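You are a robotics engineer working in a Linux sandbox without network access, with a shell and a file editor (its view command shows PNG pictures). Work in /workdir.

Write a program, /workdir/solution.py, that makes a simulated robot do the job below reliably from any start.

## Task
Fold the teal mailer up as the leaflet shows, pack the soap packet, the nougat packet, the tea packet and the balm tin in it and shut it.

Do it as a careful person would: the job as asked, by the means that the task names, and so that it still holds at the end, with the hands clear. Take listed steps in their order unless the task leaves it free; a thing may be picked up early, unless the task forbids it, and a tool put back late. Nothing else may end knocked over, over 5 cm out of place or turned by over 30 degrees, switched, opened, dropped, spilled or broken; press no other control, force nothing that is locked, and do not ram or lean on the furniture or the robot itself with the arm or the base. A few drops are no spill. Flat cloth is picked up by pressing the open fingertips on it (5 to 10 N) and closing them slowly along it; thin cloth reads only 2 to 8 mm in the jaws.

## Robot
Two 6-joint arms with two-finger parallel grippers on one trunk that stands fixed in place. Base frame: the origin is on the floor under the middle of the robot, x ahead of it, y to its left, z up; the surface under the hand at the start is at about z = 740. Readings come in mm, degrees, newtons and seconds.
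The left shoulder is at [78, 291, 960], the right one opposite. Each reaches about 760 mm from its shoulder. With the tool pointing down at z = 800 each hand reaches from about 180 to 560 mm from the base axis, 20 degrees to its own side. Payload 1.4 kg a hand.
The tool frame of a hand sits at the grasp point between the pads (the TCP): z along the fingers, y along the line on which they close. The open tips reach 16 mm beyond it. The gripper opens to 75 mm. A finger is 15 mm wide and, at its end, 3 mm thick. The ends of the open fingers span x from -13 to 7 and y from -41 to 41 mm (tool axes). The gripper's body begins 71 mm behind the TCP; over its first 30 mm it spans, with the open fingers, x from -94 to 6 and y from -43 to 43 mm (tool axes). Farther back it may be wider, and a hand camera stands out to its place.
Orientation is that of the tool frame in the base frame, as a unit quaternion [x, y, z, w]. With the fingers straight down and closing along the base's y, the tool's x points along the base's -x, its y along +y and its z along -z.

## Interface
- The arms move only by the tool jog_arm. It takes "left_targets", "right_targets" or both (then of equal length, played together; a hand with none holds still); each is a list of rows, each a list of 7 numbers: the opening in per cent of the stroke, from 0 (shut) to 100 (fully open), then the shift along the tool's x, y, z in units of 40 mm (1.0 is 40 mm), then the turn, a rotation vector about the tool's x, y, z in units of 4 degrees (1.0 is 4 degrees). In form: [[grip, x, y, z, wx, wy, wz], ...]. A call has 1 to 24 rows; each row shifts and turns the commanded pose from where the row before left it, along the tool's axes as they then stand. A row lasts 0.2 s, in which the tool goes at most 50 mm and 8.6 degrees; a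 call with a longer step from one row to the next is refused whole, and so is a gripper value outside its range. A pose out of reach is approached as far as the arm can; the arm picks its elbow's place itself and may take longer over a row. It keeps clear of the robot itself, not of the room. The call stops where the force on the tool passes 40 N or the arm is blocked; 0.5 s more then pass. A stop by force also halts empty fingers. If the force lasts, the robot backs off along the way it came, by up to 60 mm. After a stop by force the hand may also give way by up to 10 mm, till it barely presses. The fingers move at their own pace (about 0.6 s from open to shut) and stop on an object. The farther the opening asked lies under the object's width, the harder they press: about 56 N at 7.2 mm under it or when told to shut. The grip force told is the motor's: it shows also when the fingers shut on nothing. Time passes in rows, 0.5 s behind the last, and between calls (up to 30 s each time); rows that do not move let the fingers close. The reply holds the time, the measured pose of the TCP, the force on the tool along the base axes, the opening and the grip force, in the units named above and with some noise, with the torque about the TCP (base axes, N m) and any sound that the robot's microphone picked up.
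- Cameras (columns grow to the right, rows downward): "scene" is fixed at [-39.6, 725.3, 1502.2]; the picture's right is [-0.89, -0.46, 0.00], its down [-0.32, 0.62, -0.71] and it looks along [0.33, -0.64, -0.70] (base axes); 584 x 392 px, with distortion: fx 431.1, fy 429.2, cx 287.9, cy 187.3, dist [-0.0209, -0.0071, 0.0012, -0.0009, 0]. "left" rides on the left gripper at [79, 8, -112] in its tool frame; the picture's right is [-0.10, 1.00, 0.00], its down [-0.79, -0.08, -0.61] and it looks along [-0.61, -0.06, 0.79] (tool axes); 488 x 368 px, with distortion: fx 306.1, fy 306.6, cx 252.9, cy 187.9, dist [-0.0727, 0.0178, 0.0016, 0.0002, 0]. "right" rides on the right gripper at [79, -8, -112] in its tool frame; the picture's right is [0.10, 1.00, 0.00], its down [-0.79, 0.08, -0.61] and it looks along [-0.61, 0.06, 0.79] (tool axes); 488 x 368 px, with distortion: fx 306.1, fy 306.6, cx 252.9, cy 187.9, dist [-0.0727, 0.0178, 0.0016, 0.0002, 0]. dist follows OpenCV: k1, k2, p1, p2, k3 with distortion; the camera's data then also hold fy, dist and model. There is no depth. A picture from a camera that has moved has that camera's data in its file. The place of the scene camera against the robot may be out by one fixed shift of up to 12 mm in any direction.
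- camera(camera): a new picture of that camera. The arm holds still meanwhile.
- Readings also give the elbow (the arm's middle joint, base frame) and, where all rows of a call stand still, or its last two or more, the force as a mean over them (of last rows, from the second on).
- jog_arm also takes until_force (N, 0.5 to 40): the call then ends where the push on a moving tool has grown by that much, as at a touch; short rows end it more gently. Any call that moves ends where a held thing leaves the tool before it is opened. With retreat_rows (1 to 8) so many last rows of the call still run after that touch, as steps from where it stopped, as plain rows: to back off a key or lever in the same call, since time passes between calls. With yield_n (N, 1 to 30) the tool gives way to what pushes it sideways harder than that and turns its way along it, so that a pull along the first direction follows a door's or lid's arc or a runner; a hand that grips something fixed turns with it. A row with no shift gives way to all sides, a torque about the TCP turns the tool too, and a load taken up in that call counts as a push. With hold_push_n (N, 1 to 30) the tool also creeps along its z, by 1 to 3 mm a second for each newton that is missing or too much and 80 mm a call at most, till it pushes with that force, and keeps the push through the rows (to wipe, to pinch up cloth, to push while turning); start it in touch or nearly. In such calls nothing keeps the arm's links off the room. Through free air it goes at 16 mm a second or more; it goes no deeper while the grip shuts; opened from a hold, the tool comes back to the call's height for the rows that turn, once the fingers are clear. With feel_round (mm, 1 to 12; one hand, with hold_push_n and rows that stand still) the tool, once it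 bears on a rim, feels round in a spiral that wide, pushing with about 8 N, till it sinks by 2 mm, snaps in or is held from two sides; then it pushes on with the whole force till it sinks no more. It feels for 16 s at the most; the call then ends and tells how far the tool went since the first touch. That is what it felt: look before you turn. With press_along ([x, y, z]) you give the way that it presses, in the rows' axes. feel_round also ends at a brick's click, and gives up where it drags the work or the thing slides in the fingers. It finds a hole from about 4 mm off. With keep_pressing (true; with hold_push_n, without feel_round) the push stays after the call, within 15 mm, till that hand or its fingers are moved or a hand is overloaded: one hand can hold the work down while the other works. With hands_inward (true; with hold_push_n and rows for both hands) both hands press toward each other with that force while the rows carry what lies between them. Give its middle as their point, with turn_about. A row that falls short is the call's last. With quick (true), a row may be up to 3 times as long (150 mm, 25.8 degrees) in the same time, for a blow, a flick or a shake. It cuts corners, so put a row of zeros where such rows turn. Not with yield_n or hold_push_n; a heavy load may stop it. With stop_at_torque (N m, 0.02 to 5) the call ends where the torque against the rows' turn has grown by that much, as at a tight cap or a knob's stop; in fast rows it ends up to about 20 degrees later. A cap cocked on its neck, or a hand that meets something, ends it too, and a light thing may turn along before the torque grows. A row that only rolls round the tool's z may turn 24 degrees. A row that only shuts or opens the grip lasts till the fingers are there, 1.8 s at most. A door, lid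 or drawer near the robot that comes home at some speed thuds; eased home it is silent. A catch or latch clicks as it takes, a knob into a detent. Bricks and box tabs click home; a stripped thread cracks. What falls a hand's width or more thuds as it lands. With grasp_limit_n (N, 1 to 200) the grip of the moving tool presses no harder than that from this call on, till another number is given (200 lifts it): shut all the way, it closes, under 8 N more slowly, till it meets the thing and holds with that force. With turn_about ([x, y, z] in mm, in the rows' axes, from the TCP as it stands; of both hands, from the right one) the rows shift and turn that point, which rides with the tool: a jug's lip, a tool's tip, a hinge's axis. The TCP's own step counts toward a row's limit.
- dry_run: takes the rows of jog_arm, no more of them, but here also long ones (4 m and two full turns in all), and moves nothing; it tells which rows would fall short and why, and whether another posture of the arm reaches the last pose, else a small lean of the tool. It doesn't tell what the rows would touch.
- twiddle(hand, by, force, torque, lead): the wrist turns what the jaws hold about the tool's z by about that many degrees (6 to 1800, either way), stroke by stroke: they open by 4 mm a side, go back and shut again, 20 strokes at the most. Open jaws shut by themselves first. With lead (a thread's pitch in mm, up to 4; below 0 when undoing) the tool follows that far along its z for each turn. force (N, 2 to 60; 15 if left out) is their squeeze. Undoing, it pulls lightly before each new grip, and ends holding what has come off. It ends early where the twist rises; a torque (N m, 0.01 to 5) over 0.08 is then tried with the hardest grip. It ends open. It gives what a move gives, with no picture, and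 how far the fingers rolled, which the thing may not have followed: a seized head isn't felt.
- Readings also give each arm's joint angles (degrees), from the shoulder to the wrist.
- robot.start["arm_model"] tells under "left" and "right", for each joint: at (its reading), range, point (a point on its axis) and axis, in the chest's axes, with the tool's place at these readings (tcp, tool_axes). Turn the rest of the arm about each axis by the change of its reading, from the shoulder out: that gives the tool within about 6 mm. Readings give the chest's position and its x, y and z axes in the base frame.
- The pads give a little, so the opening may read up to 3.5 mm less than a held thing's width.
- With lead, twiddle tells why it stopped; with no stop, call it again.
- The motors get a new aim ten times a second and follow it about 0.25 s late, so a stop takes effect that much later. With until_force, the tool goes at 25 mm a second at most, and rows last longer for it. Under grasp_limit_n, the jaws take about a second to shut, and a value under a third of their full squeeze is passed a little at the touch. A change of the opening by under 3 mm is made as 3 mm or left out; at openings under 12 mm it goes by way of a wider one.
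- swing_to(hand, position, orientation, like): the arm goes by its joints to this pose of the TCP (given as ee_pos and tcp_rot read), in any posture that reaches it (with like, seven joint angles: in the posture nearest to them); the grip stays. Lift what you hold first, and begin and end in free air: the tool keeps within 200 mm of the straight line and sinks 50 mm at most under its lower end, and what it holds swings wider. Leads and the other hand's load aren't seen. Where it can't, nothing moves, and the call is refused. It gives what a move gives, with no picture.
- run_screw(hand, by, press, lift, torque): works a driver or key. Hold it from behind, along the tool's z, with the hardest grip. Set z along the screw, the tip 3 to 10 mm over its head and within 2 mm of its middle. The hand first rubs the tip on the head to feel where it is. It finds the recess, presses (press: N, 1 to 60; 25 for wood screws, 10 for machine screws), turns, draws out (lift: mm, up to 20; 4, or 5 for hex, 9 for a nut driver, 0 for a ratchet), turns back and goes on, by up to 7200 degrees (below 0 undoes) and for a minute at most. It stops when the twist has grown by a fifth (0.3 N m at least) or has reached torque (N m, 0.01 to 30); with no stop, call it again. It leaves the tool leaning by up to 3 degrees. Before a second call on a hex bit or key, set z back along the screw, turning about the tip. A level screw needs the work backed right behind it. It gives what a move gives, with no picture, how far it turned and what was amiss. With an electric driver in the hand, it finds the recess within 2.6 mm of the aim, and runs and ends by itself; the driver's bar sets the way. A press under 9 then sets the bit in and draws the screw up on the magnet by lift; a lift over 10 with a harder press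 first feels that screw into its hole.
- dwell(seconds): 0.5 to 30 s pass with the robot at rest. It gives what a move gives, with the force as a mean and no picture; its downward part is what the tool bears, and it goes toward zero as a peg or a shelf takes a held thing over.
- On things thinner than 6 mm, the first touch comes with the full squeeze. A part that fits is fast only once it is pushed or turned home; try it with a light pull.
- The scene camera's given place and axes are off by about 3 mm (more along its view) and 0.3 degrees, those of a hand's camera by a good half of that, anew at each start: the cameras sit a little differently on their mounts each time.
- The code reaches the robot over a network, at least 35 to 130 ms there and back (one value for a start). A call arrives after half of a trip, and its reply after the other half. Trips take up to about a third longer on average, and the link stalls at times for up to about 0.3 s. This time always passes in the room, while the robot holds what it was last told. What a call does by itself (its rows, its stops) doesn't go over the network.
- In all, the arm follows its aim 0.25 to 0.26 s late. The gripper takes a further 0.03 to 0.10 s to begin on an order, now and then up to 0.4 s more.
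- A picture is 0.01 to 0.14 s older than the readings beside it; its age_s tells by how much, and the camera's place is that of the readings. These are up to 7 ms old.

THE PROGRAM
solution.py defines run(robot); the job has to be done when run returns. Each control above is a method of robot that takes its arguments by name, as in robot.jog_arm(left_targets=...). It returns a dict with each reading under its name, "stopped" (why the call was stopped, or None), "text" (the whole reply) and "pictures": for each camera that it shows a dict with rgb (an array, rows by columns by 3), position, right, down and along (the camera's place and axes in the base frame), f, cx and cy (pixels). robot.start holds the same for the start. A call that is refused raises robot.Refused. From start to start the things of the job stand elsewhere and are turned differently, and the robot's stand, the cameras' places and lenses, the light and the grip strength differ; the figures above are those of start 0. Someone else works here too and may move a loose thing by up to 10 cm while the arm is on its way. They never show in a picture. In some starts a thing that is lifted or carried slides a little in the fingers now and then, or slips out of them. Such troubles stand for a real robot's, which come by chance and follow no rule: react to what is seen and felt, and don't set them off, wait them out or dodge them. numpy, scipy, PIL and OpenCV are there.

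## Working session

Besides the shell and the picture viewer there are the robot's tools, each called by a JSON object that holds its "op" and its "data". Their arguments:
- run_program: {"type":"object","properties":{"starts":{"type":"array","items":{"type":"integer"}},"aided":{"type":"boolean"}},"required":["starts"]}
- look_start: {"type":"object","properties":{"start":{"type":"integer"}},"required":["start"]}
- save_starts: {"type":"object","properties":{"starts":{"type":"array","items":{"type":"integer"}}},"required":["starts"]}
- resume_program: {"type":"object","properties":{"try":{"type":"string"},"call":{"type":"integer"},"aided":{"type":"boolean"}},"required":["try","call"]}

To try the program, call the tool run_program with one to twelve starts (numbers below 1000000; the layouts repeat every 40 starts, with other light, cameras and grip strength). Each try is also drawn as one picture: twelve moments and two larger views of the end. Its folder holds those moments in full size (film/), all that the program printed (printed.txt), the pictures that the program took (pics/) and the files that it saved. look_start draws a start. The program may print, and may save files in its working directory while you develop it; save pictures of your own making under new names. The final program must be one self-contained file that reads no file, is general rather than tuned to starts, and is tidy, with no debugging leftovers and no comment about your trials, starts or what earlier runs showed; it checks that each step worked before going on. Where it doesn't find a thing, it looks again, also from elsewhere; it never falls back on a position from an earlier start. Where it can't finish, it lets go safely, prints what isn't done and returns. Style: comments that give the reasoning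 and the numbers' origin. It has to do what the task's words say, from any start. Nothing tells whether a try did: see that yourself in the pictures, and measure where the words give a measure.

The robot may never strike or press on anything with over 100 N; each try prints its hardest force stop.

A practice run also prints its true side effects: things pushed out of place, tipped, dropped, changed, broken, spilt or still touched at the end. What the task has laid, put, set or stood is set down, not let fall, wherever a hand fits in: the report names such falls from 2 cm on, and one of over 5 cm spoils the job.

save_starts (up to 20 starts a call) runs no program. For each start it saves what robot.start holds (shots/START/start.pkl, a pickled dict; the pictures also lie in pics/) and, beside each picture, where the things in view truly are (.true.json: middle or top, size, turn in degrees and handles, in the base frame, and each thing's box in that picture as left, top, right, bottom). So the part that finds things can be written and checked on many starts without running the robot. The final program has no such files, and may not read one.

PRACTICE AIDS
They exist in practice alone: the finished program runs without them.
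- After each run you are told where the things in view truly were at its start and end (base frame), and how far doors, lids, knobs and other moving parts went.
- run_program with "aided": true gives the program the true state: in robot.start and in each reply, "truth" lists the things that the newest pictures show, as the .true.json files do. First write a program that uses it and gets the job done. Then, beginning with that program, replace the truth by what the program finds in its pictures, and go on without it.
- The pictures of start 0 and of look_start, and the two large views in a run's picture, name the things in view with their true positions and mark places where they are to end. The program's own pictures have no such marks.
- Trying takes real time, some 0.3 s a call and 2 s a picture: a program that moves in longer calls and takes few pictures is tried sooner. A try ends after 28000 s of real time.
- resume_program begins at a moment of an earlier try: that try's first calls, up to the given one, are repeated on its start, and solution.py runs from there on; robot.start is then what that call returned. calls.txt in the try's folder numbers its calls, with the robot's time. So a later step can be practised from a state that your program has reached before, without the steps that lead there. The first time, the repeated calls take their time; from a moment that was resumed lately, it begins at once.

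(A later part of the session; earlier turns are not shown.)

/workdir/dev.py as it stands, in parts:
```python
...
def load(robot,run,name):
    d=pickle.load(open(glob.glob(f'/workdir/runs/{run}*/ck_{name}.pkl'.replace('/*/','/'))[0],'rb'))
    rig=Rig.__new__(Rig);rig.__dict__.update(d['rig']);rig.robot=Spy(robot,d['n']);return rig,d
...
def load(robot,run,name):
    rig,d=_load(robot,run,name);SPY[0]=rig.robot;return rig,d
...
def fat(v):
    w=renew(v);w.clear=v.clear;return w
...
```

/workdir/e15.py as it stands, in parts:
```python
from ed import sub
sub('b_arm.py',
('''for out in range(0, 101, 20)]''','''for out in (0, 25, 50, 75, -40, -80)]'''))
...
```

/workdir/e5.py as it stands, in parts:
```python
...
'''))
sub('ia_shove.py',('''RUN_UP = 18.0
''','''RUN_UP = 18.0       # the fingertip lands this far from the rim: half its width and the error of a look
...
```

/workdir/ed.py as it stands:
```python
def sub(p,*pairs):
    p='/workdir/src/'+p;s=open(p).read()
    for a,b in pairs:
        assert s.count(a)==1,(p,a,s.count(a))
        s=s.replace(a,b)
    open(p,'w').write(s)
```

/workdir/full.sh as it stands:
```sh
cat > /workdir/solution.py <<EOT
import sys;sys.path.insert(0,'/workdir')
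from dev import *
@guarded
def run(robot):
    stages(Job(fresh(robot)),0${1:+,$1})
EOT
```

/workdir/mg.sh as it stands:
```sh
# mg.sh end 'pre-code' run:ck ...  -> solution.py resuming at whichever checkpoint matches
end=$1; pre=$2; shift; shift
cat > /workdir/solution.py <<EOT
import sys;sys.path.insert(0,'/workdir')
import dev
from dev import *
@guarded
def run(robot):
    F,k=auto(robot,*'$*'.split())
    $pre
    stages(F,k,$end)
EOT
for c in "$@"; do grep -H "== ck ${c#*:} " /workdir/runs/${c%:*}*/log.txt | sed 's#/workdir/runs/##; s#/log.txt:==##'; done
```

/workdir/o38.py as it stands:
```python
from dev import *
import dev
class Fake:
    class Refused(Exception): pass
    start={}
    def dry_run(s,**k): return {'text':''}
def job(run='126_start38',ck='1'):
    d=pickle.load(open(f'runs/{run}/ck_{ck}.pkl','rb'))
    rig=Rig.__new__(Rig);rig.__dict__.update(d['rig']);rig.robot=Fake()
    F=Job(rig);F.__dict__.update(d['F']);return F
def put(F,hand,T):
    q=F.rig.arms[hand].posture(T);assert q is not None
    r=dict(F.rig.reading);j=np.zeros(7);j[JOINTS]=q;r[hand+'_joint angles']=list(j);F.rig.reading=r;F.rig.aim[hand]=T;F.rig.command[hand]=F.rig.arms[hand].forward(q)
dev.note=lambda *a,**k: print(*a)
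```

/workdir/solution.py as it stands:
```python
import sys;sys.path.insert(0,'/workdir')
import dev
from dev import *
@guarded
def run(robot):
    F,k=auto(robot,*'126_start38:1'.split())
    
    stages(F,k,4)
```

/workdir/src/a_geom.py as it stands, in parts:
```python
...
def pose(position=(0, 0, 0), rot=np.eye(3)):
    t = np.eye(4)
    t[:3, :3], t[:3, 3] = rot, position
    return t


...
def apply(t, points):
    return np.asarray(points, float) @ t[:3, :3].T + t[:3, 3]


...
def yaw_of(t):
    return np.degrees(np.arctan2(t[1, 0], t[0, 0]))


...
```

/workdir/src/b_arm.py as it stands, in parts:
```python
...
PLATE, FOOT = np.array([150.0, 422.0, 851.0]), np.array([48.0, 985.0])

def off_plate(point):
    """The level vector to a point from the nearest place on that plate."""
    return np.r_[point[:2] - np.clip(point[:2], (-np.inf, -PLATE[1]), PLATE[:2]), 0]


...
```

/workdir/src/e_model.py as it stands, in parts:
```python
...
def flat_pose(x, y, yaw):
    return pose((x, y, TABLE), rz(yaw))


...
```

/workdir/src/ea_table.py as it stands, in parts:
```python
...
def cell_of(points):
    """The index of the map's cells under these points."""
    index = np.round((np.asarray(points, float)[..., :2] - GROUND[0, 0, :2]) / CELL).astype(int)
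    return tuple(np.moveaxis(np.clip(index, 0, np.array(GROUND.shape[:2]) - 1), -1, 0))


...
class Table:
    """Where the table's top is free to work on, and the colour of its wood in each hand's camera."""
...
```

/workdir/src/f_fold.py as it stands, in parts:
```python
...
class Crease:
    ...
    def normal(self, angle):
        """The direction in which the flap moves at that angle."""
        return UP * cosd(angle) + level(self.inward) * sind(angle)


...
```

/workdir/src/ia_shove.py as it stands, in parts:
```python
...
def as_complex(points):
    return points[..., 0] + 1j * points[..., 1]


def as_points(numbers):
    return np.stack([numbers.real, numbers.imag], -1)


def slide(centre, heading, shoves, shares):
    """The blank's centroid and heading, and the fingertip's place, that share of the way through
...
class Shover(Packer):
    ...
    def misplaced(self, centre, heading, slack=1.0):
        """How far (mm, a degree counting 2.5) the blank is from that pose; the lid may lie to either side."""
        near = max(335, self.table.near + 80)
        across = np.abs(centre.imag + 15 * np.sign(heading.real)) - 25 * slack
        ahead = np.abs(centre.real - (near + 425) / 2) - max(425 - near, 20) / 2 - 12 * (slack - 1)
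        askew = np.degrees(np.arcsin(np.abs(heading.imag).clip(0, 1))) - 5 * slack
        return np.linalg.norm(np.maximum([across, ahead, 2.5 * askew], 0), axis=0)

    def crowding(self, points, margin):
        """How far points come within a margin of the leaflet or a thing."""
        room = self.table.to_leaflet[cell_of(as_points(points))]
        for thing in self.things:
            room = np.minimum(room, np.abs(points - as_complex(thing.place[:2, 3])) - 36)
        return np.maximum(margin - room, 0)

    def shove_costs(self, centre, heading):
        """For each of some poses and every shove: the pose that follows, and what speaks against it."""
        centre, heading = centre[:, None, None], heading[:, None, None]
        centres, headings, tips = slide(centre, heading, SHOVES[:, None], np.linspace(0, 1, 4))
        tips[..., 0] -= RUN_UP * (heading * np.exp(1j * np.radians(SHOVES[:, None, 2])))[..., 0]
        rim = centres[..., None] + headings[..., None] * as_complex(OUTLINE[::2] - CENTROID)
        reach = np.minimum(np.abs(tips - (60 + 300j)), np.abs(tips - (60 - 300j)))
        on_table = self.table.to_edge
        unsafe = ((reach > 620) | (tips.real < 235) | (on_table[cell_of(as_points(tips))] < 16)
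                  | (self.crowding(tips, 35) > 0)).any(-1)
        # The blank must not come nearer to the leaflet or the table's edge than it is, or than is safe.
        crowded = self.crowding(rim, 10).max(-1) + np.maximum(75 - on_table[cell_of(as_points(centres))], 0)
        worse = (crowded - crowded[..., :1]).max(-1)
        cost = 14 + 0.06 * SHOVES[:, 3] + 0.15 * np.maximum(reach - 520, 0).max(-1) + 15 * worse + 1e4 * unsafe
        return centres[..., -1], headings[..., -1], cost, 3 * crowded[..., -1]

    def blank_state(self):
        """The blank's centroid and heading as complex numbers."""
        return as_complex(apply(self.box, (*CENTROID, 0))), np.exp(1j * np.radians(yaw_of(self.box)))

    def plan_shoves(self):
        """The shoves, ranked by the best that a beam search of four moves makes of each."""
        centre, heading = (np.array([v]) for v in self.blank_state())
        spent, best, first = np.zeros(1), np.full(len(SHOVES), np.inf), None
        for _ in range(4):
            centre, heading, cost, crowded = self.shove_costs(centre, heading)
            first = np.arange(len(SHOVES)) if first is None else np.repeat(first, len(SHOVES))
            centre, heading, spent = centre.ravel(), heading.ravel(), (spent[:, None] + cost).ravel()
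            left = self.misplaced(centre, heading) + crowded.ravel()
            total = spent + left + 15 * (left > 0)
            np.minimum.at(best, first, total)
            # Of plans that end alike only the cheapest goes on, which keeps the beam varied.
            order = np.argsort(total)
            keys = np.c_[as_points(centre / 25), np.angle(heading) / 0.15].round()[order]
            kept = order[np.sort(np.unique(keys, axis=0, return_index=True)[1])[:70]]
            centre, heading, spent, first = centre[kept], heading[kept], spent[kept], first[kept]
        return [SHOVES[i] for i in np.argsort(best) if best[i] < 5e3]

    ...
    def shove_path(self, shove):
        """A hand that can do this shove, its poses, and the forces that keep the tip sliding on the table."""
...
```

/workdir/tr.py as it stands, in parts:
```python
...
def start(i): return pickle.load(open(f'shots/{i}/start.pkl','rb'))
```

{"op": "resume_program", "data": {"try": "126_start38", "call": 39, "aided": true}}

```text
start 38: the program ran to its end; ended at 531 s after 270 calls; force stops 0; side effects: none; picture: runs/138_start38/film.png
truly, at the start (base frame, mm): teal mailer middle [313.0, 206.0, 741.0], turned 41.0 degrees; teal mailer inside top [310.0, 209.0, 743.0], turned 41.0 degrees; tea packet middle [579.0, 1.0, 751.0], turned -85.0 degrees; balm tin middle [266.0, -37.0, 751.0], turned 133.0 degrees; teal mailer right back ear middle [348.0, 349.0, 741.0], turned to 0.0 degrees (shut 90.0, open 0.0); teal mailer right lid wing middle [283.0, 406.0, 741.0], turned to 0.0 degrees (shut 90.0, open 0.0); teal mailer left front ear middle [277.0, 64.0, 741.0], turned to -0.0 degrees (shut 90.0, open 0.0); teal mailer right outer wall middle [409.0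, 290.0, 741.0], turned to -0.0 degrees (shut 90.0, open 0.0); teal mailer right wall top middle [433.0, 311.0, 741.0], turned to 0.0 degrees (shut 90.0, open 0.0); teal mailer back wall middle [256.0, 271.0, 741.0], turned to -0.0 degrees (shut 90.0, open 0.0); teal mailer right inner wall middle [457.0, 332.0, 741.0], turned to 0.0 degrees (shut 90.0, open 0.0); teal mailer left wall top middle [192.0, 102.0, 741.0], turned to 0.0 degrees (shut 90.0, open 0.0); teal mailer left outer wall middle [216.0, 123.0, 741.0], turned to -0.0 degrees (shut 90.0, open 0.0); teal mailer lid middle [202.0, 335.0, 741.0], turned to -0.0 degrees (shut 90.0, open 0.0); teal mailer left inner wall middle [168.0, 81.0, 741.0], turned to 0.0 degrees (shut 90.0, open 0.0); leaflet middle [522.0, 494.0, 873.0], turned -45.0 degrees
truly, at the end (base frame, mm): teal mailer middle [400.0, -48.0, 742.0], turned -2.0 degrees; soap packet middle [94.0, 652.0, 751.0], turned -2.0 degrees; teal mailer inside top [400.0, -44.0, 743.0], turned -2.0 degrees; nougat packet middle [193.0, 605.0, 750.0], turned -111.0 degrees; tea packet middle [237.0, 704.0, 751.0], turned -20.0 degrees; leaflet middle [522.0, 494.0, 873.0], turned -45.0 degrees; teal mailer tuck flap middle [411.0, 201.0, 742.0], turned to 0.0 degrees (shut 90.0, open 0.0); teal mailer left lid wing middle [299.0, 127.0, 742.0], turned to 0.0 degrees (shut 90.0, open 0.0); teal mailer lid middle [407.0, 121.0, 742.0], turned to 0.0 degrees (shut 90.0, open 0.0); teal mailer left front ear middle [276.0, -127.0, 742.0], turned to 0.0 degrees (shut 90.0, open 0.0); teal mailer front wall middle [396.0, -133.0, 742.0], turned to 0.0 degrees (shut 90.0, open 0.0); teal mailer right lid wing middle [515.0, 117.0, 742.0], turned to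 0.0 degrees (shut 90.0, open 0.0); teal mailer right front ear middle [516.0, -137.0, 742.0], turned to 0.0 degrees (shut 90.0, open 0.0); teal mailer left back ear middle [284.0, 41.0, 742.0], turned to 0.0 degrees (shut 90.0, open 0.0); teal mailer back wall middle [403.0, 37.0, 742.0], turned to -0.0 degrees (shut 90.0, open 0.0)
truly, parts that move: teal mailer right back ear turns from 90 (shut) to 0 (open) degrees: 0 at the start, 0 to 0 on the way, 0 at the end; teal mailer right lid wing turns from 90 (shut) to 0 (open) degrees: 0 at the start, 0 to 0 on the way, 0 at the end; teal mailer left front ear turns from 90 (shut) to 0 (open) degrees: -0 at the start, -0 to -0 on the way, 0 at the end; teal mailer right outer wall turns from 90 (shut) to 0 (open) degrees: -0 at the start, -0 to -0 on the way, 0 at the end; teal mailer right wall top turns from 90 (shut) to 0 (open) degrees: 0 at the start, 0 to 0 on the way, -0 at the end; teal mailer back wall turns from 90 (shut) to 0 (open) degrees: -0 at the start, -0 to -0 on the way, -0 at the end; teal mailer right inner wall turns from 90 (shut) to 0 (open) degrees: 0 at the start, 0 to 0 on the way, 0 at the end; teal mailer left wall top turns from 90 (shut) to 0 (open) degrees: 0 at the start, 0 to 0 on the way, 0 at the end
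```

```bash
cd /workdir && cut -c1-170 runs/138_start38/log.txt; sh mg.sh 13 "" 138_start38:4
```

```text
resumed 126_start38 1
spot soap packet [ 84. 464.] | #71 x=313 y=206 yaw=41
spot nougat packet [ 12. 516.] | #71 
spot tea packet [572.  32.] | #71 
spot balm tin [268. -48.] | #71 
  see nougat packet [ 13. 514.] err [-24.   -2.6] 4  0.96  | #75 
aside nougat packet 0 0 -20 0 to [165. 605.] | #76 
  see nougat packet [ 12. 511.] err [-25.   -5.6] 2  0.94  | #79 
  grip 30 29.4 6.1 [-0.3  0.3 -1.1] | #83 
  see nougat packet [164. 606.] err [-29.   1.] 3  0.95  | #92 
  see soap packet [ 89. 468.] err [-23.   3.] 1  0.95  | #98 
   #99 left hand would fall short: row 17 (row 17: the arm would meet the robot's body; short by 6.0 mm and 0.0 degrees; another posture of the arm reaches the last pose)
stroke soap packet 90 0 35 | #100 
  slid [ 0.8 -0.4  0.1] [-1.  -2.3  3.7] | #103 
  see soap packet [ 91. 543.] err [-25.4  -2.6] 2  0.97  | #107 
aside soap packet 0 0 15 0 to [ 60. 650.] | #108 
  see soap packet [ 87. 543.] err [-28.6  -3. ] 2  0.97  | #111 
  grip 40 39.9 5.7 [-0.9 -0.5 -0.2] | #114 
  see soap packet [ 63. 649.] err [-30.6  -3.4] 3  0.96  | #125 
  see balm tin [265. -32.] err [-1.   4.6] 0  0.97  | #130 
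aside balm tin 270 0 15 0 to [-90. 605.] | #131 
  see balm tin [265. -31.] err [-1.4  6.4] 0  0.96  | #134 
  grip 45 44.2 6.5 [ 0.2  0.8 -1.8] | #139 
  see balm tin [-89. 607.] err [-29.  -8.] 0  0.94  | #152 
  see tea packet [575.  18.] err [-4. 17.] 4  0.96  | #157 
aside tea packet 180 0 42 0 to [195. 710.] | #158 
  see tea packet [575.  27.] err [-3.6 26. ] 2  0.95  | #161 
  grip 44 43.6 7.3 [-0.8 -0.3 -3.9] | #167 
  see tea packet [204. 708.] err [-32.6   4. ] 2  0.96  | #179 
== ck 2 at call 180 t=318
blank [300. 216.] 43 0.88 | #185 
shove left [195.   52.2 -90.  170. ] | #185 
   lag -5 | #193 x=311 y=132 yaw=8
blank [303. 140.] 10 0.87 | #199 
shove left [-15.  275.8 270.  170. ] | #199 
   lag -5 | #206 x=338 y=-44 yaw=12
blank [338. -35.] 15 0.94 | #212 
shove left [195.   52.2 -90.   95. ] | #212 
   lag 18 | #218 x=323 y=-74 yaw=-1
   lag 10 | #219 x=320 y=-77 yaw=-3
   lag 2 | #220 x=318 y=-79
blank [315. -78.] -5 0.9 | #226 x=313 y=-86 yaw=-8
shove left [-81.9 243.    0.  130. ] | #226 
   lag -7 | #233 x=351 y=-102 yaw=-31
blank [353. -93.] -31 0.96 | #239 x=353 yaw=-33
shove right [195.  -52.2  90.  130. ] | #239 
   lag -7 | #245 x=390 y=-74 yaw=-13
blank [389. -63.] -11 0.97 | #251 
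shove right [195.  -52.2  90.   40. ] | #251 
   lag -20 | #258 x=400 y=-48 yaw=-3
blank [396. -39.] -1 0.96 | #264 
== ck 3 at call 264 t=466
blank [396. -48.] -3 0.9 | #270 
calibrated [6, 6] 0.82 [396.5 -37. ] -0.6 | #309 
== ck 4 at call 309 t=531
wall 446
138_start38 ck 4 at call 309 t=531
```

{"op": "resume_program", "data": {"try": "138_start38", "call": 309, "aided": true}}

```text
start 38: the program ran to its end; ended at 507 s after 0 calls; force stops 1, the hardest at 48 N; side effects: none; picture: runs/139_start38/film.png
truly, at the start (base frame, mm): teal mailer middle [313.0, 206.0, 741.0], turned 41.0 degrees; teal mailer inside top [310.0, 209.0, 743.0], turned 41.0 degrees; tea packet middle [579.0, 1.0, 751.0], turned -85.0 degrees; balm tin middle [266.0, -37.0, 751.0], turned 133.0 degrees; teal mailer right back ear middle [348.0, 349.0, 741.0], turned to 0.0 degrees (shut 90.0, open 0.0); teal mailer right lid wing middle [283.0, 406.0, 741.0], turned to 0.0 degrees (shut 90.0, open 0.0); teal mailer left front ear middle [277.0, 64.0, 741.0], turned to -0.0 degrees (shut 90.0, open 0.0); teal mailer right outer wall middle [409.0, 290.0, 741.0], turned to -0.0 degrees (shut 90.0, open 0.0); teal mailer right wall top middle [433.0, 311.0, 741.0], turned to 0.0 degrees (shut 90.0, open 0.0); teal mailer back wall middle [256.0, 271.0, 741.0], turned to -0.0 degrees (shut 90.0, open 0.0); teal mailer right inner wall middle [457.0, 332.0, 741.0], turned to 0.0 degrees (shut 90.0, open 0.0); teal mailer left wall top middle [192.0, 102.0, 741.0], turned to 0.0 degrees (shut 90.0, open 0.0); teal mailer left outer wall middle [216.0, 123.0, 741.0], turned to -0.0 degrees (shut 90.0, open 0.0); teal mailer lid middle [202.0, 335.0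, 741.0], turned to -0.0 degrees (shut 90.0, open 0.0); teal mailer left inner wall middle [168.0, 81.0, 741.0], turned to 0.0 degrees (shut 90.0, open 0.0); leaflet middle [522.0, 494.0, 873.0], turned -45.0 degrees
truly, at the end (base frame, mm): teal mailer middle [313.0, 206.0, 741.0], turned 41.0 degrees; soap packet middle [135.0, 519.0, 751.0], turned 30.0 degrees; teal mailer inside top [310.0, 209.0, 743.0], turned 41.0 degrees; nougat packet middle [96.0, 569.0, 750.0], turned -40.0 degrees; tea packet middle [579.0, 1.0, 751.0], turned -85.0 degrees; balm tin middle [266.0, -37.0, 751.0], turned 133.0 degrees; teal mailer tuck flap middle [149.0, 395.0, 741.0], turned to -0.0 degrees (shut 90.0, open 0.0)
truly, parts that move: teal mailer right back ear turns from 90 (shut) to 0 (open) degrees: 0 at the start, 0 to 0 on the way, 0 at the end; teal mailer right lid wing turns from 90 (shut) to 0 (open) degrees: 0 at the start, 0 to 0 on the way, 0 at the end; teal mailer left front ear turns from 90 (shut) to 0 (open) degrees: -0 at the start, -0 to -0 on the way, -0 at the end; teal mailer right outer wall turns from 90 (shut) to 0 (open) degrees: -0 at the start, -0 to -0 on the way, -0 at the end; teal mailer right wall top turns from 90 (shut) to 0 (open) degrees: 0 at the start, 0 to 0 on the way, 0 at the end; teal mailer back wall turns from 90 (shut) to 0 (open) degrees: -0 at the start, -0 to -0 on the way, -0 at the end; teal mailer right inner wall turns from 90 (shut) to 0 (open) degrees: 0 at the start, 0 to 0 on the way, 0 at the end; teal mailer left wall top turns from 90 (shut) to 0 (open) degrees: 0 at the start, 0 to 0 on the way, 0 at the end
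```

```bash
cd /workdir && head -3 runs/138_start38/calls.txt | cut -c1-150; tail -2 runs/138_start38/calls.txt | cut -c1-150; cat runs/139_start38/log.txt | tail -5; sh full.sh
```

```text
1 3.3 s jog_arm
2 5.2 s jog_arm
3 6.3 s dwell
308 527.8 s camera
309 531.4 s jog_arm
  File "/workdir/dev.py", line 139, in auto
    raise Exception('no checkpoint matches')
Exception: no checkpoint matches

wall 0
```

{"op": "run_program", "data": {"starts": [78,118,190], "aided": true}}

```text
start 78: the program ran to its end; ended at 694 s after 402 calls; force stops 0; side effects: none; picture: runs/140_start78/film.png
truly, at the start (base frame, mm): teal mailer middle [313.0, 206.0, 741.0], turned 41.0 degrees; soap packet middle [112.0, 465.0, 751.0], turned 17.0 degrees; teal mailer inside top [310.0, 209.0, 743.0], turned 41.0 degrees; nougat packet middle [37.0, 517.0, 750.0], turned -113.0 degrees; tea packet middle [579.0, 1.0, 751.0], turned -85.0 degrees; balm tin middle [266.0, -37.0, 751.0], turned 133.0 degrees; teal mailer left front ear middle [277.0, 64.0, 741.0], turned to -0.0 degrees (shut 90.0, open 0.0); teal mailer left wall top middle [192.0, 102.0, 741.0], turned to 0.0 degrees (shut 90.0, open 0.0); teal mailer left inner wall middle [168.0, 81.0, 741.0], turned to 0.0 degrees (shut 90.0, open 0.0); teal mailer left outer wall middle [216.0, 123.0, 741.0], turned to -0.0 degrees (shut 90.0, open 0.0); teal mailer front wall middle [368.0, 142.0, 741.0], turned to 0.0 degrees (shut 90.0, open 0.0); teal mailer left back ear middle [167.0, 192.0, 741.0], turned to 0.0 degrees (shut 90.0, open 0.0); teal mailer tuck flap middle [149.0, 395.0, 741.0], turned to -0.0 degrees (shut 90.0, open 0.0); teal mailer back wall middle [256.0, 271.0,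 741.0], turned to -0.0 degrees (shut 90.0, open 0.0); teal mailer right lid wing middle [283.0, 406.0, 741.0], turned to 0.0 degrees (shut 90.0, open 0.0); teal mailer lid middle [202.0, 335.0, 741.0], turned to -0.0 degrees (shut 90.0, open 0.0)
truly, at the end (base frame, mm): teal mailer middle [318.0, -92.0, 742.0], turned 17.0 degrees; soap packet middle [91.0, 652.0, 751.0], turned -2.0 degrees; teal mailer inside top [317.0, -88.0, 743.0], turned 17.0 degrees; nougat packet middle [194.0, 604.0, 750.0], turned -112.0 degrees; tea packet middle [3.0, 716.0, 751.0], turned -170.0 degrees; teal mailer front wall middle [342.0, -173.0, 742.0], turned to 0.0 degrees (shut 90.0, open 0.0); teal mailer tuck flap middle [246.0, 147.0, 742.0], turned to -0.1 degrees (shut 90.0, open 0.0); teal mailer left front ear middle [227.0, -207.0, 742.0], turned to 0.0 degrees (shut 90.0, open 0.0); teal mailer right lid wing middle [372.0, 103.0, 742.0], turned to 0.0 degrees (shut 90.0, open 0.0); teal mailer lid middle [269.0, 71.0, 742.0], turned to 0.0 degrees (shut 90.0, open 0.0); teal mailer left outer wall middle [196.0, -128.0, 741.0], turned to -0.7 degrees (shut 90.0, open 0.0); teal mailer right front ear middle [457.0, -138.0, 742.0], turned to 0.0 degrees (shut 90.0, open 0.0); teal mailer left wall top middle [165.0, -138.0, 741.0], turned to -0.0 degrees (shut 90.0, open 0.0); teal mailer right back ear middle [408.0, 23.0, 742.0], turned to 0.0 degrees (shut 90.0, open 0.0); teal mailer left inner wall middle [134.0, -147.0, 740.0], turned to 0.0 degrees (shut 90.0, open 0.0); teal mailer back wall middle [293.0, -10.0, 742.0], turned to -0.0 degrees (shut 90.0, open 0.0)
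truly, parts that move: teal mailer left front ear turns from 90 (shut) to 0 (open) degrees: -0 at the start, -0 to -0 on the way, 0 at the end; teal mailer left wall top turns from 90 (shut) to 0 (open) degrees: 0 at the start, 0 to 0 on the way, -0 at the end; teal mailer left inner wall turns from 90 (shut) to 0 (open) degrees: 0 at the start, 0 to 0 on the way, 0 at the end; teal mailer left outer wall turns from 90 (shut) to 0 (open) degrees: -0 at the start, -0.7 to -0 on the way, -0.7 at the end; teal mailer front wall turns from 90 (shut) to 0 (open) degrees: 0 at the start, -0.1 to 0 on the way, 0 at the end; teal mailer left back ear turns from 90 (shut) to 0 (open) degrees: 0 at the start, 0 to 0 on the way, 0 at the end; teal mailer tuck flap turns from 90 (shut) to 0 (open) degrees: -0 at the start, -0.1 to -0 on the way, -0.1 at the end; teal mailer back wall turns from 90 (shut) to 0 (open) degrees: -0 at the start, -0 to -0 on the way, -0 at the end

start 118: the program ran to its end; ended at 673 s after 406 calls; force stops 0; side effects: none; picture: runs/140_start118/film.png
truly, at the start (base frame, mm): teal mailer middle [313.0, 206.0, 741.0], turned 41.0 degrees; teal mailer inside top [310.0, 209.0, 743.0], turned 41.0 degrees; tea packet middle [579.0, 1.0, 751.0], turned -85.0 degrees; balm tin middle [266.0, -37.0, 751.0], turned 133.0 degrees; teal mailer left front ear middle [277.0, 64.0, 741.0], turned to -0.0 degrees (shut 90.0, open 0.0); teal mailer left wall top middle [192.0, 102.0, 741.0], turned to 0.0 degrees (shut 90.0, open 0.0); teal mailer left outer wall middle [216.0, 123.0, 741.0], turned to -0.0 degrees (shut 90.0, open 0.0); teal mailer left inner wall middle [168.0, 81.0, 741.0], turned to 0.0 degrees (shut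 90.0, open 0.0); teal mailer right lid wing middle [283.0, 406.0, 741.0], turned to 0.0 degrees (shut 90.0, open 0.0); teal mailer right back ear middle [348.0, 349.0, 741.0], turned to 0.0 degrees (shut 90.0, open 0.0); teal mailer front wall middle [368.0, 142.0, 741.0], turned to 0.0 degrees (shut 90.0, open 0.0); teal mailer lid middle [202.0, 335.0, 741.0], turned to -0.0 degrees (shut 90.0, open 0.0); teal mailer back wall middle [256.0, 271.0, 741.0], turned to -0.0 degrees (shut 90.0, open 0.0); teal mailer right outer wall middle [409.0, 290.0, 741.0], turned to -0.0 degrees (shut 90.0, open 0.0); teal mailer left back ear middle [167.0, 192.0, 741.0], turned to 0.0 degrees (shut 90.0, open 0.0); teal mailer right wall top middle [433.0, 311.0, 741.0], turned to 0.0 degrees (shut 90.0, open 0.0)
truly, at the end (base frame, mm): teal mailer middle [322.0, -99.0, 742.0], turned 15.0 degrees; soap packet middle [90.0, 652.0, 751.0], turned -2.0 degrees; teal mailer inside top [321.0, -95.0, 743.0], turned 15.0 degrees; nougat packet middle [194.0, 603.0, 750.0], turned -111.0 degrees; tea packet middle [-61.0, 615.0, 751.0], turned 23.0 degrees; balm tin middle [217.0, 711.0, 751.0], turned -153.0 degrees; teal mailer front wall middle [344.0, -181.0, 742.0], turned to 0.0 degrees (shut 90.0, open 0.0); teal mailer left front ear middle [228.0, -212.0, 742.0], turned to 0.0 degrees (shut 90.0, open 0.0); teal mailer tuck flap middle [256.0, 142.0, 742.0], turned to -0.1 degrees (shut 90.0, open 0.0); teal mailer right lid wing middle [381.0, 94.0, 742.0], turned to 0.0 degrees (shut 90.0, open 0.0); teal mailer lid middle [277.0, 65.0, 742.0], turned to 0.0 degrees (shut 90.0, open 0.0); teal mailer left outer wall middle [199.0, -132.0, 741.0], turned to -0.6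 degrees (shut 90.0, open 0.0); teal mailer right front ear middle [460.0, -148.0, 742.0], turned to 0.0 degrees (shut 90.0, open 0.0); teal mailer left wall top middle [168.0, -141.0, 741.0], turned to -0.0 degrees (shut 90.0, open 0.0); teal mailer left inner wall middle [137.0, -149.0, 740.0], turned to 0.0 degrees (shut 90.0, open 0.0); teal mailer right outer wall middle [445.0, -65.0, 742.0], turned to 0.0 degrees (shut 90.0, open 0.0)
truly, parts that move: teal mailer left front ear turns from 90 (shut) to 0 (open) degrees: -0 at the start, -0 to -0 on the way, 0 at the end; teal mailer left wall top turns from 90 (shut) to 0 (open) degrees: 0 at the start, 0 to 0 on the way, -0 at the end; teal mailer left outer wall turns from 90 (shut) to 0 (open) degrees: -0 at the start, -0.6 to -0 on the way, -0.6 at the end; teal mailer left inner wall turns from 90 (shut) to 0 (open) degrees: 0 at the start, 0 to 0 on the way, 0 at the end; teal mailer right lid wing turns from 90 (shut) to 0 (open) degrees: 0 at the start, 0 to 0 on the way, 0 at the end; teal mailer right back ear turns from 90 (shut) to 0 (open) degrees: 0 at the start, 0 to 0 on the way, 0 at the end; teal mailer front wall turns from 90 (shut) to 0 (open) degrees: 0 at the start, 0 to 0 on the way, 0 at the end; teal mailer lid turns from 90 (shut) to 0 (open) degrees: -0 at the start, -0 to 0.1 on the way, 0 at the end

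start 190: the program ran to its end; ended at 1683 s after 1003 calls; force stops 0; side effects: none; picture: runs/140_start190/film.png
truly, at the start (base frame, mm): teal mailer middle [485.0, -80.0, 741.0], turned -117.0 degrees; soap packet middle [414.0, 153.0, 751.0], turned 66.0 degrees; teal mailer inside top [488.0, -82.0, 743.0], turned -117.0 degrees; nougat packet middle [668.0, 181.0, 750.0], turned -177.0 degrees; tea packet middle [608.0, -344.0, 751.0], turned -141.0 degrees; balm tin middle [531.0, -495.0, 751.0], turned 113.0 degrees; teal mailer left front ear middle [463.0, 65.0, 741.0], turned to -0.0 degrees (shut 90.0, open 0.0); teal mailer front wall middle [408.0, -41.0, 741.0], turned to 0.0 degrees (shut 90.0, open 0.0); teal mailer left outer wall middle [542.0, 34.0, 741.0], turned to -0.0 degrees (shut 90.0, open 0.0); teal mailer left wall top middle [557.0, 63.0, 741.0], turned to 0.0 degrees (shut 90.0, open 0.0); teal mailer right front ear middle [355.0, -149.0, 741.0], turned to -0.0 degrees (shut 90.0, open 0.0); teal mailer left inner wall middle [571.0, 91.0, 741.0], turned to 0.0 degrees (shut 90.0, open 0.0); teal mailer right outer wall middle [427.0, -194.0, 741.0], turned to -0.0 degrees (shut 90.0, open 0.0); teal mailer left back ear middle [614.0, -11.0, 741.0], turned to 0.0 degrees (shut 90.0, open 0.0); teal mailer back wall middle [561.0, -119.0, 741.0], turned to -0.0 degrees (shut 90.0, open 0.0); teal mailer right wall top middle [412.0, -223.0, 741.0], turned to 0.0 degrees (shut 90.0, open 0.0)
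truly, at the end (base frame, mm): teal mailer right wall top middle [448.0, -83.0, 799.0], turned to 93.7 degrees (shut 90.0, open 0.0); teal mailer left wall top middle [461.0, 106.0, 800.0], turned to 87.4 degrees (shut 90.0, open 0.0); teal mailer right outer wall middle [448.0, -87.0, 771.0], turned to 89.5 degrees (shut 90.0, open 0.0); teal mailer left lid wing middle [461.0, 93.0, 776.0], turned to 103.0 degrees (shut 90.0, open 0.0); teal mailer left outer wall middle [462.0, 110.0, 771.0], turned to 89.5 degrees (shut 90.0, open 0.0); teal mailer right lid wing middle [450.0, -71.0, 776.0], turned to 102.3 degrees (shut 90.0, open 0.0); teal mailer right inner wall middle [448.0, -80.0, 771.0], turned to 85.6 degrees (shut 90.0, open 0.0); teal mailer left inner wall middle [461.0, 103.0, 771.0], turned to 91.9 degrees (shut 90.0, open 0.0); teal mailer front wall middle [398.0, 15.0, 770.0], turned to 89.3 degrees (shut 90.0, open 0.0); teal mailer tuck flap middle [401.0, 15.0, 769.0], turned to 88.1 degrees (shut 90.0, open 0.0); teal mailer lid middle [455.0, 11.0, 797.0], turned to 91.4 degrees (shut 90.0, open 0.0); teal mailer back wall middle [511.0, 8.0, 771.0], turned to 91.0 degrees (shut 90.0, open 0.0)
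truly, parts that move: teal mailer left front ear turns from 90 (shut) to 0 (open) degrees: -0 at the start, -11.3 to 157.3 on the way, 89.5 at the end; teal mailer front wall turns from 90 (shut) to 0 (open) degrees: 0 at the start, 0 to 140.2 on the way, 89.3 at the end; teal mailer left outer wall turns from 90 (shut) to 0 (open) degrees: -0 at the start, -0.1 to 90.4 on the way, 89.5 at the end; teal mailer left wall top turns from 90 (shut) to 0 (open) degrees: 0 at the start, 0 to 98.2 on the way, 87.4 at the end; teal mailer right front ear turns from 90 (shut) to 0 (open) degrees: -0 at the start, -11.3 to 137.7 on the way, 89.5 at the end; teal mailer left inner wall turns from 90 (shut) to 0 (open) degrees: 0 at the start, 0 to 107 on the way, 91.9 at the end; teal mailer right outer wall turns from 90 (shut) to 0 (open) degrees: -0 at the start, -0.1 to 90.4 on the way, 89.5 at the end; teal mailer left back ear turns from 90 (shut) to 0 (open) degrees: 0 at the start, -17.4 to 159.2 on the way, 89.5 at the end
```

```bash
cd /workdir && for s in 78 118; do sed -n '/ck 2/,$p' runs/140_start$s/log.txt | cut -c1-130 | head -32; done; sed -n '/ck 1/,/ck 2/p' runs/140_start78/log.txt | grep -v see | cut -c1-120
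```

```text
== ck 2 at call 187 t=334
blank [301. 215.] 43 0.88 | #192 
shove left [195.   52.2 -90.  170. ] | #192 
   lag -5 | #200 y=128 yaw=9
blank [305. 138.] 11 0.87 | #206 
shove left [-15.  275.8 270.  170. ] | #206 
   lag -1 | #214 x=331 y=-43 yaw=11
blank [332. -38.] 14 0.93 | #220 x=333 y=-48
shove left [ 15.  275.8 -90.   65. ] | #220 
   lag 6 | #227 x=342 y=-108
blank [ 344. -106.] 12 0.95 | #233 y=-115
shove right [  80.  -114.6   90.    20. ] | #233 
   lag 2 | #239 y=-106
blank [343. -96.] 14 0.95 | #245 y=-104
shove left [195.   52.2 -90.   20. ] | #245 
   lag 26 | #252 
   lag 16 | #253 x=340 y=-106
   lag -16 | #254 x=329 y=-120 yaw=4
blank [ 329. -112.] 6 0.94 | #260 
shove right [195.  -52.2  90.   40. ] | #260 
   lag -6 | #267 x=333 y=-101 yaw=12
blank [333. -92.] 15 0.95 | #273 
shove left [195.   52.2 -90.   20. ] | #273 
   lag 19 | #280 x=331
   lag 2 | #281 x=326 y=-109 yaw=8
blank [ 326. -102.] 10 0.94 | #287 
shove right [  80.  -114.6   90.    20. ] | #287 
   lag 2 | #294 y=-101
blank [324. -90.] 12 0.94 | #300 y=-97 yaw=11
shove right [195.  -52.2  90.   20. ] | #300 
   lag -6 | #306 y=-86 yaw=15
blank [325. -79.] 17 0.94 | #312 
== ck 2 at call 182 t=312
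blank [301. 216.] 43 0.89 | #187 
shove left [195.   52.2 -90.  170. ] | #187 
   lag -3 | #194 x=315 y=128 yaw=10
blank [306. 137.] 12 0.89 | #200 
shove left [ 15.  275.8 -90.   20. ] | #200 
   lag 13 | #206 y=123
   lag 1 | #207 x=317 y=110
blank [310. 112.] 11 0.89 | #213 y=102
shove left [-15.  275.8 270.  130. ] | #213 
   lag 7 | #220 x=329 y=-23
blank [328. -20.] 14 0.92 | #226 y=-29 yaw=12
shove left [ 15.  275.8 -90.   95. ] | #226 
   lag 10 | #233 x=338 y=-113 yaw=8
   lag 6 | #234 y=-118
blank [ 339. -114.] 8 0.96 | #240 y=-123 yaw=6
shove right [  80.  -114.6   90.    20. ] | #240 
   lag 11 | #247 y=-121
   lag 1 | #248 y=-113 yaw=8
blank [ 334. -100.] 11 0.96 | #254 x=336 y=-108
shove left [ 46.  275.8 -90.   20. ] | #254 
   lag 26 | #261 
   lag 17 | #262 y=-111
   lag -10 | #263 x=333 y=-133 yaw=5
blank [ 333. -129.] 5 0.95 | #269 y=-138 yaw=3
shove right [195.  -52.2  90.   20. ] | #269 
   lag -6 | #275 x=335 y=-127 yaw=8
blank [ 334. -118.] 10 0.96 | #281 
shove right [  80.  -114.6   90.    20. ] | #281 
   lag 10 | #288 y=-124
   lag 2 | #289 y=-117 yaw=10
blank [ 333. -102.] 13 0.96 | #295 x=333 y=-110
== ck 1 at call 39 t=60
spot soap packet [ 84. 464.] | #71 
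spot nougat packet [  8. 512.] | #71 
spot tea packet [572.  40.] | #71 
spot balm tin [268. -44.] | #71 
aside nougat packet 0 0 -20 0 to [165. 605.] | #76 
  grip 30 29.4 7.0 [-0.8  0.  -1.3] | #83 
   #100 left hand would fall short: row 17 (row 17: the arm would meet the robot's body; short by 9.0 mm and 0.0 degrees
stroke soap packet 90 0 35 | #101 
  slid [ 0.7 -5.4  1.8] [ 0.  -1.9  4.7] | #105 
aside soap packet 0 0 15 0 to [ 60. 650.] | #110 
  grip 40 39.8 6.2 [ 0.5 -0.  -1. ] | #119 
aside balm tin 270 0 15 0 to [-90. 605.] | #136 
  grip 45 44.4 6.2 [ 0.8 -1.9 -0.6] | #146 
aside tea packet 180 0 42 0 to [-30. 710.] | #164 
  grip 44 43.2 6.8 [ 0.   0.2 -1.6] | #174 
== ck 2 at call 187 t=334
```

```bash
cd /workdir && nproc && cat > simshove.py <<'EOT'
from o38 import *
import sys,re
from multiprocessing import Pool
dev.note=lambda *a,**k:None
def one(a):
    f,seed=a;rng=np.random.default_rng(seed)
    d=pickle.load(open(f,'rb'));F=job();F.box=d['B'];F.table=Table([fat(v) for v in d['V']],apply(d['B'],(0,55,0)))
    turned=abs(F.table.yaw)>20
    for t,p in zip(F.things,[(165,605),(60,650),(-90,605),(195,710)] if turned else [(375,470),(375,-470),(485,470),(485,-470)]): t.place=pose((*p,740))
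    tr=[]
    for n,slack in enumerate(np.linspace(1.7,3.3,17)):
        if F.misplaced(*F.blank_state(),slack=slack)==0: return f,n,tr
        for shove in F.plan_shoves()[:40]:
            if F.shove_path(shove): break
        else: return f,99,tr
        s=shove.copy();s[3]=max(2,s[3]+rng.normal(5,7));s[2]+=rng.normal(0,3)
        dev.FRICTION_RADIUS=rng.uniform(115,145);c,h,_=slide(*F.blank_state(),s,1.0);dev.FRICTION_RADIUS=130.
        F.box=flat_pose(*as_points(c-h*as_complex(CENTROID)),np.degrees(np.angle(h)));tr.append((tuple(shove.round().astype(int).tolist()),round(c.real),round(c.imag),round(yaw_of(F.box))))
    return f,17,tr
if __name__=='__main__':
    cv2.setNumThreads(1)
    L={}
    for f in sorted(glob.glob('runs/*/survey.pkl')):
        n=int(re.search(r'start(\d+)',f)[1])%40
        if int(f[5:8])>=81: L[n]=f
    jobs=[(L[38],s) for s in range(8)] if sys.argv[1]=='38' else [(L[n],s) for n in sorted(L) if n!=38 for s in range(int(sys.argv[1]))]
    with Pool(os.cpu_count()) as p: R=p.map(one,jobs,1)
    if sys.argv[1]=='38':
        for r in R[:3]: print(r[1],r[2][:7])
    O={}
    for f,n,tr in R: O.setdefault(int(re.search(r'start(\d+)',f)[1])%40,[]).append(n)
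    print(O);print('mean',np.mean([min(r[1],17) for r in R]))
EOT
export OMP_NUM_THREADS=1 OPENBLAS_NUM_THREADS=1; time python simshove.py 38; time python simshove.py 3
```

```text
2
17 [((195, 52, -90, 170), 281, 214, 5), ((-15, 276, 270, 170), 305, 49, 15), ((15, 276, -90, 95), 328, -49, 6), ((195, -52, 90, 20), 327, -45, 9), ((195, 52, -90, 20), 328, -48, 8), ((195, -52, 90, 20), 327, -42, 12), ((195, 52, -90, 20), 329, -49, 5)]
17 [((195, 52, -90, 170), 284, 213, 5), ((-15, 276, 270, 95), 297, 124, 6), ((-15, 276, 270, 170), 328, -43, 11), ((195, 52, -90, 20), 329, -51, 6), ((195, -52, 90, 20), 329, -46, 9), ((195, -52, 90, 20), 327, -38, 15), ((46, 276, -90, 20), 331, -54, 13)]
7 [((195, 52, -90, 170), 287, 202, 9), ((-15, 276, 270, 170), 321, 49, 6), ((195, 52, -90, 65), 322, 30, -8), ((-82, 243, 0, 170), 363, 12, -44), ((195, -52, 90, 95), 379, 33, -25), ((80, -115, 90, 65), 394, 77, -14), ((-111, 208, 289, 95), 406, 9, 2)]
{38: [17, 17, 7, 17, 17, 7, 17, 6]}
mean 13.125
{0: [3, 2, 3], 1: [2, 2, 2], 2: [3, 3, 3], 3: [4, 4, 5], 4: [3, 3, 4], 5: [3, 3, 3], 6: [2, 2, 2], 7: [3, 3, 4], 8: [1, 1, 1], 9: [2, 2, 2], 10: [2, 2, 3], 11: [2, 1, 2], 12: [3, 2, 2], 13: [1, 1, 1], 14: [3, 3, 3], 15: [3, 3, 4], 16: [3, 3, 4], 17: [3, 3, 2], 18: [3, 3, 4], 19: [4, 4, 4], 20: [2, 2, 2], 24: [3, 3, 4], 29: [3, 3, 4], 30: [3, 3, 3], 36: [1, 1, 2]}
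mean 2.6666666666666665
real	0m23.959s
user	0m42.616s
sys	0m3.502s

real	1m19.358s
user	2m28.417s
sys	0m6.950s
```

```bash
cd /workdir && cat > e16.py <<'EOT'
from ed import sub
sub('b_arm.py',
('''def off_plate(point):
    """The level vector to a point from the nearest place on that plate."""
    return np.r_[point[:2] - np.clip(point[:2], (-np.inf, -PLATE[1]), PLATE[:2]), 0]
''','''def off_plate(points):
    """The vectors (x, y) to points from the nearest places on that plate."""
    return points[..., :2] - np.clip(points[..., :2], (-np.inf, -PLATE[1]), PLATE[:2])
'''))
sub('ia_shove.py',
('''        unsafe = ((reach > 620) | (tips.real < 235) | (on_table[cell_of(as_points(tips))] < 16)
                  | (self.crowding(tips, 35) > 0)).any(-1)
''','''        unsafe = ((reach > 620) | (np.linalg.norm(off_plate(as_points(tips)), axis=-1) < 85)
                  | (on_table[cell_of(as_points(tips))] < 16) | (self.crowding(tips, 35) > 0)).any(-1)
'''))
EOT
python e16.py; export OMP_NUM_THREADS=1 OPENBLAS_NUM_THREADS=1; python simshove.py 38; sed -i 's/total = spent + left + 15/total = spent + 2 * left + 15/' src/ia_shove.py;  python simshove.py 38; python simshove.py 3
```

```text
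17 [((195, 52, -90, 170), 281, 214, 5), ((-15, 276, 270, 170), 305, 49, 15), ((15, 276, -90, 95), 328, -49, 6), ((195, -52, 90, 20), 327, -45, 9), ((195, 52, -90, 20), 328, -48, 8), ((195, -52, 90, 20), 327, -42, 12), ((195, 52, -90, 20), 329, -49, 5)]
17 [((195, 52, -90, 170), 284, 213, 5), ((-15, 276, 270, 95), 297, 124, 6), ((-15, 276, 270, 170), 328, -43, 11), ((195, 52, -90, 20), 329, -51, 6), ((195, -52, 90, 20), 329, -46, 9), ((195, -52, 90, 20), 327, -38, 15), ((46, 276, -90, 20), 331, -54, 13)]
7 [((195, 52, -90, 170), 287, 202, 9), ((-15, 276, 270, 170), 321, 49, 6), ((195, 52, -90, 65), 322, 30, -8), ((-82, 243, 0, 170), 363, 12, -44), ((195, -52, 90, 95), 379, 33, -25), ((80, -115, 90, 65), 394, 77, -14), ((-111, 208, 289, 95), 406, 9, 2)]
{38: [17, 17, 7, 17, 17, 7, 17, 6]}
mean 13.125
9 [((195, 52, -90, 170), 281, 214, 5), ((-15, 276, 270, 170), 305, 49, 15), ((195, 52, -90, 130), 307, 4, -14), ((-82, 243, 0, 95), 329, -6, -34), ((195, -52, 90, 65), 337, 8, -24), ((-135, 182, 0, 40), 353, -1, -31), ((195, -52, 90, 170), 361, 42, 4)]
9 [((195, 52, -90, 170), 284, 213, 5), ((-15, 276, 270, 170), 310, 50, 8), ((-15, 276, 270, 65), 322, -14, 9), ((195, 52, -90, 95), 321, -46, -11), ((-82, 243, 0, 65), 339, -52, -24), ((195, -52, 90, 95), 346, -24, -4), ((-82, 243, 0, 40), 359, -26, -12)]
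7 [((195, 52, -90, 170), 287, 202, 9), ((-15, 276, 270, 170), 321, 49, 6), ((195, 52, -90, 65), 322, 30, -8), ((-82, 243, 0, 170), 363, 12, -44), ((195, -52, 90, 95), 379, 33, -25), ((80, -115, 90, 65), 394, 77, -14), ((-111, 208, 289, 95), 406, 9, 2)]
{38: [9, 9, 7, 10, 8, 7, 7, 6]}
mean 7.875
{0: [3, 2, 3], 1: [2, 2, 2], 2: [3, 3, 3], 3: [4, 4, 5], 4: [3, 3, 4], 5: [3, 3, 3], 6: [2, 2, 2], 7: [3, 3, 4], 8: [1, 1, 1], 9: [2, 2, 2], 10: [2, 2, 3], 11: [2, 1, 2], 12: [3, 2, 2], 13: [1, 1, 1], 14: [3, 3, 3], 15: [3, 3, 4], 16: [3, 3, 4], 17: [3, 3, 2], 18: [3, 3, 4], 19: [4, 4, 4], 20: [2, 2, 2], 24: [3, 3, 4], 29: [3, 3, 4], 30: [3, 3, 3], 36: [1, 1, 2]}
mean 2.6666666666666665
```

```bash
cd /workdir && cat > q11.py <<'EOT'
from o38 import *
d=pickle.load(open('runs/140_start78/survey.pkl','rb'));F=job('140_start78','2')
print(F.table.near,F.table.far,F.table.yaw,F.blank_state())
for s in F.plan_shoves()[:14]:
    c,h,t=slide(*F.blank_state(),s,np.array([0,1.]));print(s,bool(F.shove_path(s)),t.round(),c[1].round(),round(np.degrees(np.angle(h[1]))))
EOT
python q11.py; export OMP_NUM_THREADS=1 OPENBLAS_NUM_THREADS=1; sed -i 's/total = spent + 2 \* left/total = spent + 3 * left/' src/ia_shove.py;  python simshove.py 38 | tail -2; sed -i 's/axis=-1) < 85)/axis=-1) < 65)/' src/ia_shove.py; python simshove.py 38; python q11.py
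```

```text
324.0 896.0 46.5 (np.complex128(262.7453615313897+255.99892098961067j), np.complex128(0.7321387659243983+0.6811555089924026j))
[195.   52.2 -90.  170. ] True [407.+387.j 478.+235.j] (285+210j) 8
[195.   52.2 -90.  130. ] True [407.+387.j 470.+274.j] (282+222j) 16
[ 111.   208.4 -109.    95. ] True [240.+444.j 305.+375.j] (284+187j) 29
[ 111.   208.4 -109.   170. ] True [240.+444.j 345.+312.j] (289+131j) 19
[195.   52.2 -90.   95. ] True [407.+387.j 459.+307.j] (279+232j) 24
[ 111.   208.4 -109.    20. ] True [240.+444.j 255.+431.j] (269+242j) 40
[ 111.   208.4 -109.   130. ] True [240.+444.j 325.+347.j] (288+161j) 25
[ 111.   208.4 -109.    65. ] True [240.+444.j 286.+399.j] (279+210j) 34
[ 111.   208.4 -109.    40. ] True [240.+444.j 269.+417.j] (274+228j) 37
[195.   52.2 -90.   65. ] True [407.+387.j 445.+334.j] (275+240j) 30
[195.   52.2 -90.   40. ] True [407.+387.j 432.+355.j] (270+246j) 35
[ -80.  -114.6   90.    40. ] True [320.+77.j 282.+91.j] (247+275j) 36
[146.5 -80.  180.   20. ] True [462.+257.j 455.+238.j] (256+250j) 39
[146.5 -80.  180.   65. ] True [462.+257.j 436.+198.j] (241+240j) 30
{38: [9, 9, 7, 10, 8, 7, 6, 6]}
mean 7.75
5 [((-146, -80, 0, 40), 274, 268, 52), ((111, 208, -109, 170), 327, 134, 32), ((46, 276, -90, 95), 363, 64, 17), ((15, 276, -90, 65), 378, 6, 15), ((-82, 243, 0, 95), 406, 9, -1)]
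5 [((-146, -80, 0, 40), 275, 270, 53), ((111, 208, -109, 170), 320, 164, 27), ((15, 276, -90, 170), 382, 16, 15), ((15, 276, -90, 20), 388, -9, 14), ((-82, 243, 0, 65), 407, -7, 0)]
5 [((-146, -80, 0, 40), 277, 271, 51), ((111, 208, -109, 170), 324, 173, 27), ((15, 276, -90, 130), 374, 62, 16), ((46, 276, -90, 95), 387, 0, 2), ((-146, 80, 0, 20), 409, 0, 0)]
{38: [5, 5, 5, 4, 6, 5, 5, 5]}
mean 5.0
324.0 896.0 46.5 (np.complex128(262.7453615313897+255.99892098961067j), np.complex128(0.7321387659243983+0.6811555089924026j))
[-146.5  -80.     0.    40. ] True [247.+57.j 286.+69.j] (274+268j) 51
[195.   52.2 -90.   65. ] True [407.+387.j 445.+334.j] (275+240j) 30
[ 111.   208.4 -109.   130. ] True [240.+444.j 325.+347.j] (288+161j) 25
[ 111.   208.4 -109.   170. ] True [240.+444.j 345.+312.j] (289+131j) 19
[195.   52.2 -90.  130. ] True [407.+387.j 470.+274.j] (282+222j) 16
[195.   52.2 -90.   95. ] True [407.+387.j 459.+307.j] (279+232j) 24
[ -80.  -114.6   90.    65. ] True [320. +77.j 260.+102.j] (238+288j) 32
[ 111.   208.4 -109.    95. ] True [240.+444.j 305.+375.j] (284+187j) 29
[195.   52.2 -90.   40. ] True [407.+387.j 432.+355.j] (270+246j) 35
[195.   52.2 -90.  170. ] True [407.+387.j 478.+235.j] (285+210j) 8
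[ 111.   208.4 -109.    40. ] True [240.+444.j 269.+417.j] (274+228j) 37
[ -80.  -114.6   90.    40. ] True [320.+77.j 282.+91.j] (247+275j) 36
[ 111.   208.4 -109.    65. ] True [240.+444.j 286.+399.j] (279+210j) 34
[ 111.   208.4 -109.    20. ] True [240.+444.j 255.+431.j] (269+242j) 40
```

```bash
cd /workdir && export OMP_NUM_THREADS=1 OPENBLAS_NUM_THREADS=1; sed -i 's/axis=-1) < 65)/axis=-1) < 70)/' src/ia_shove.py; python - <<'EOT'
from ed import sub
sub('ia_shove.py',('''            total = spent + 3 * left''','''            # What is left undone must weigh more than the shoves that would mend it, or the plans only mark time.
            total = spent + 3 * left'''))
EOT
python simshove.py 38 | tail -2; python simshove.py 3; sh full.sh
```

```text
{38: [5, 5, 5, 4, 5, 6, 5, 5]}
mean 5.0
{0: [3, 2, 2], 1: [2, 2, 2], 2: [3, 3, 3], 3: [4, 3, 4], 4: [3, 3, 4], 5: [3, 3, 3], 6: [2, 2, 2], 7: [3, 3, 3], 8: [1, 1, 1], 9: [2, 2, 2], 10: [2, 3, 3], 11: [2, 1, 2], 12: [3, 2, 2], 13: [1, 1, 1], 14: [3, 3, 3], 15: [3, 3, 4], 16: [3, 3, 4], 17: [3, 3, 2], 18: [3, 3, 4], 19: [4, 4, 4], 20: [2, 2, 2], 24: [3, 3, 4], 29: [3, 3, 4], 30: [3, 3, 3], 36: [1, 1, 2]}
mean 2.6266666666666665
```

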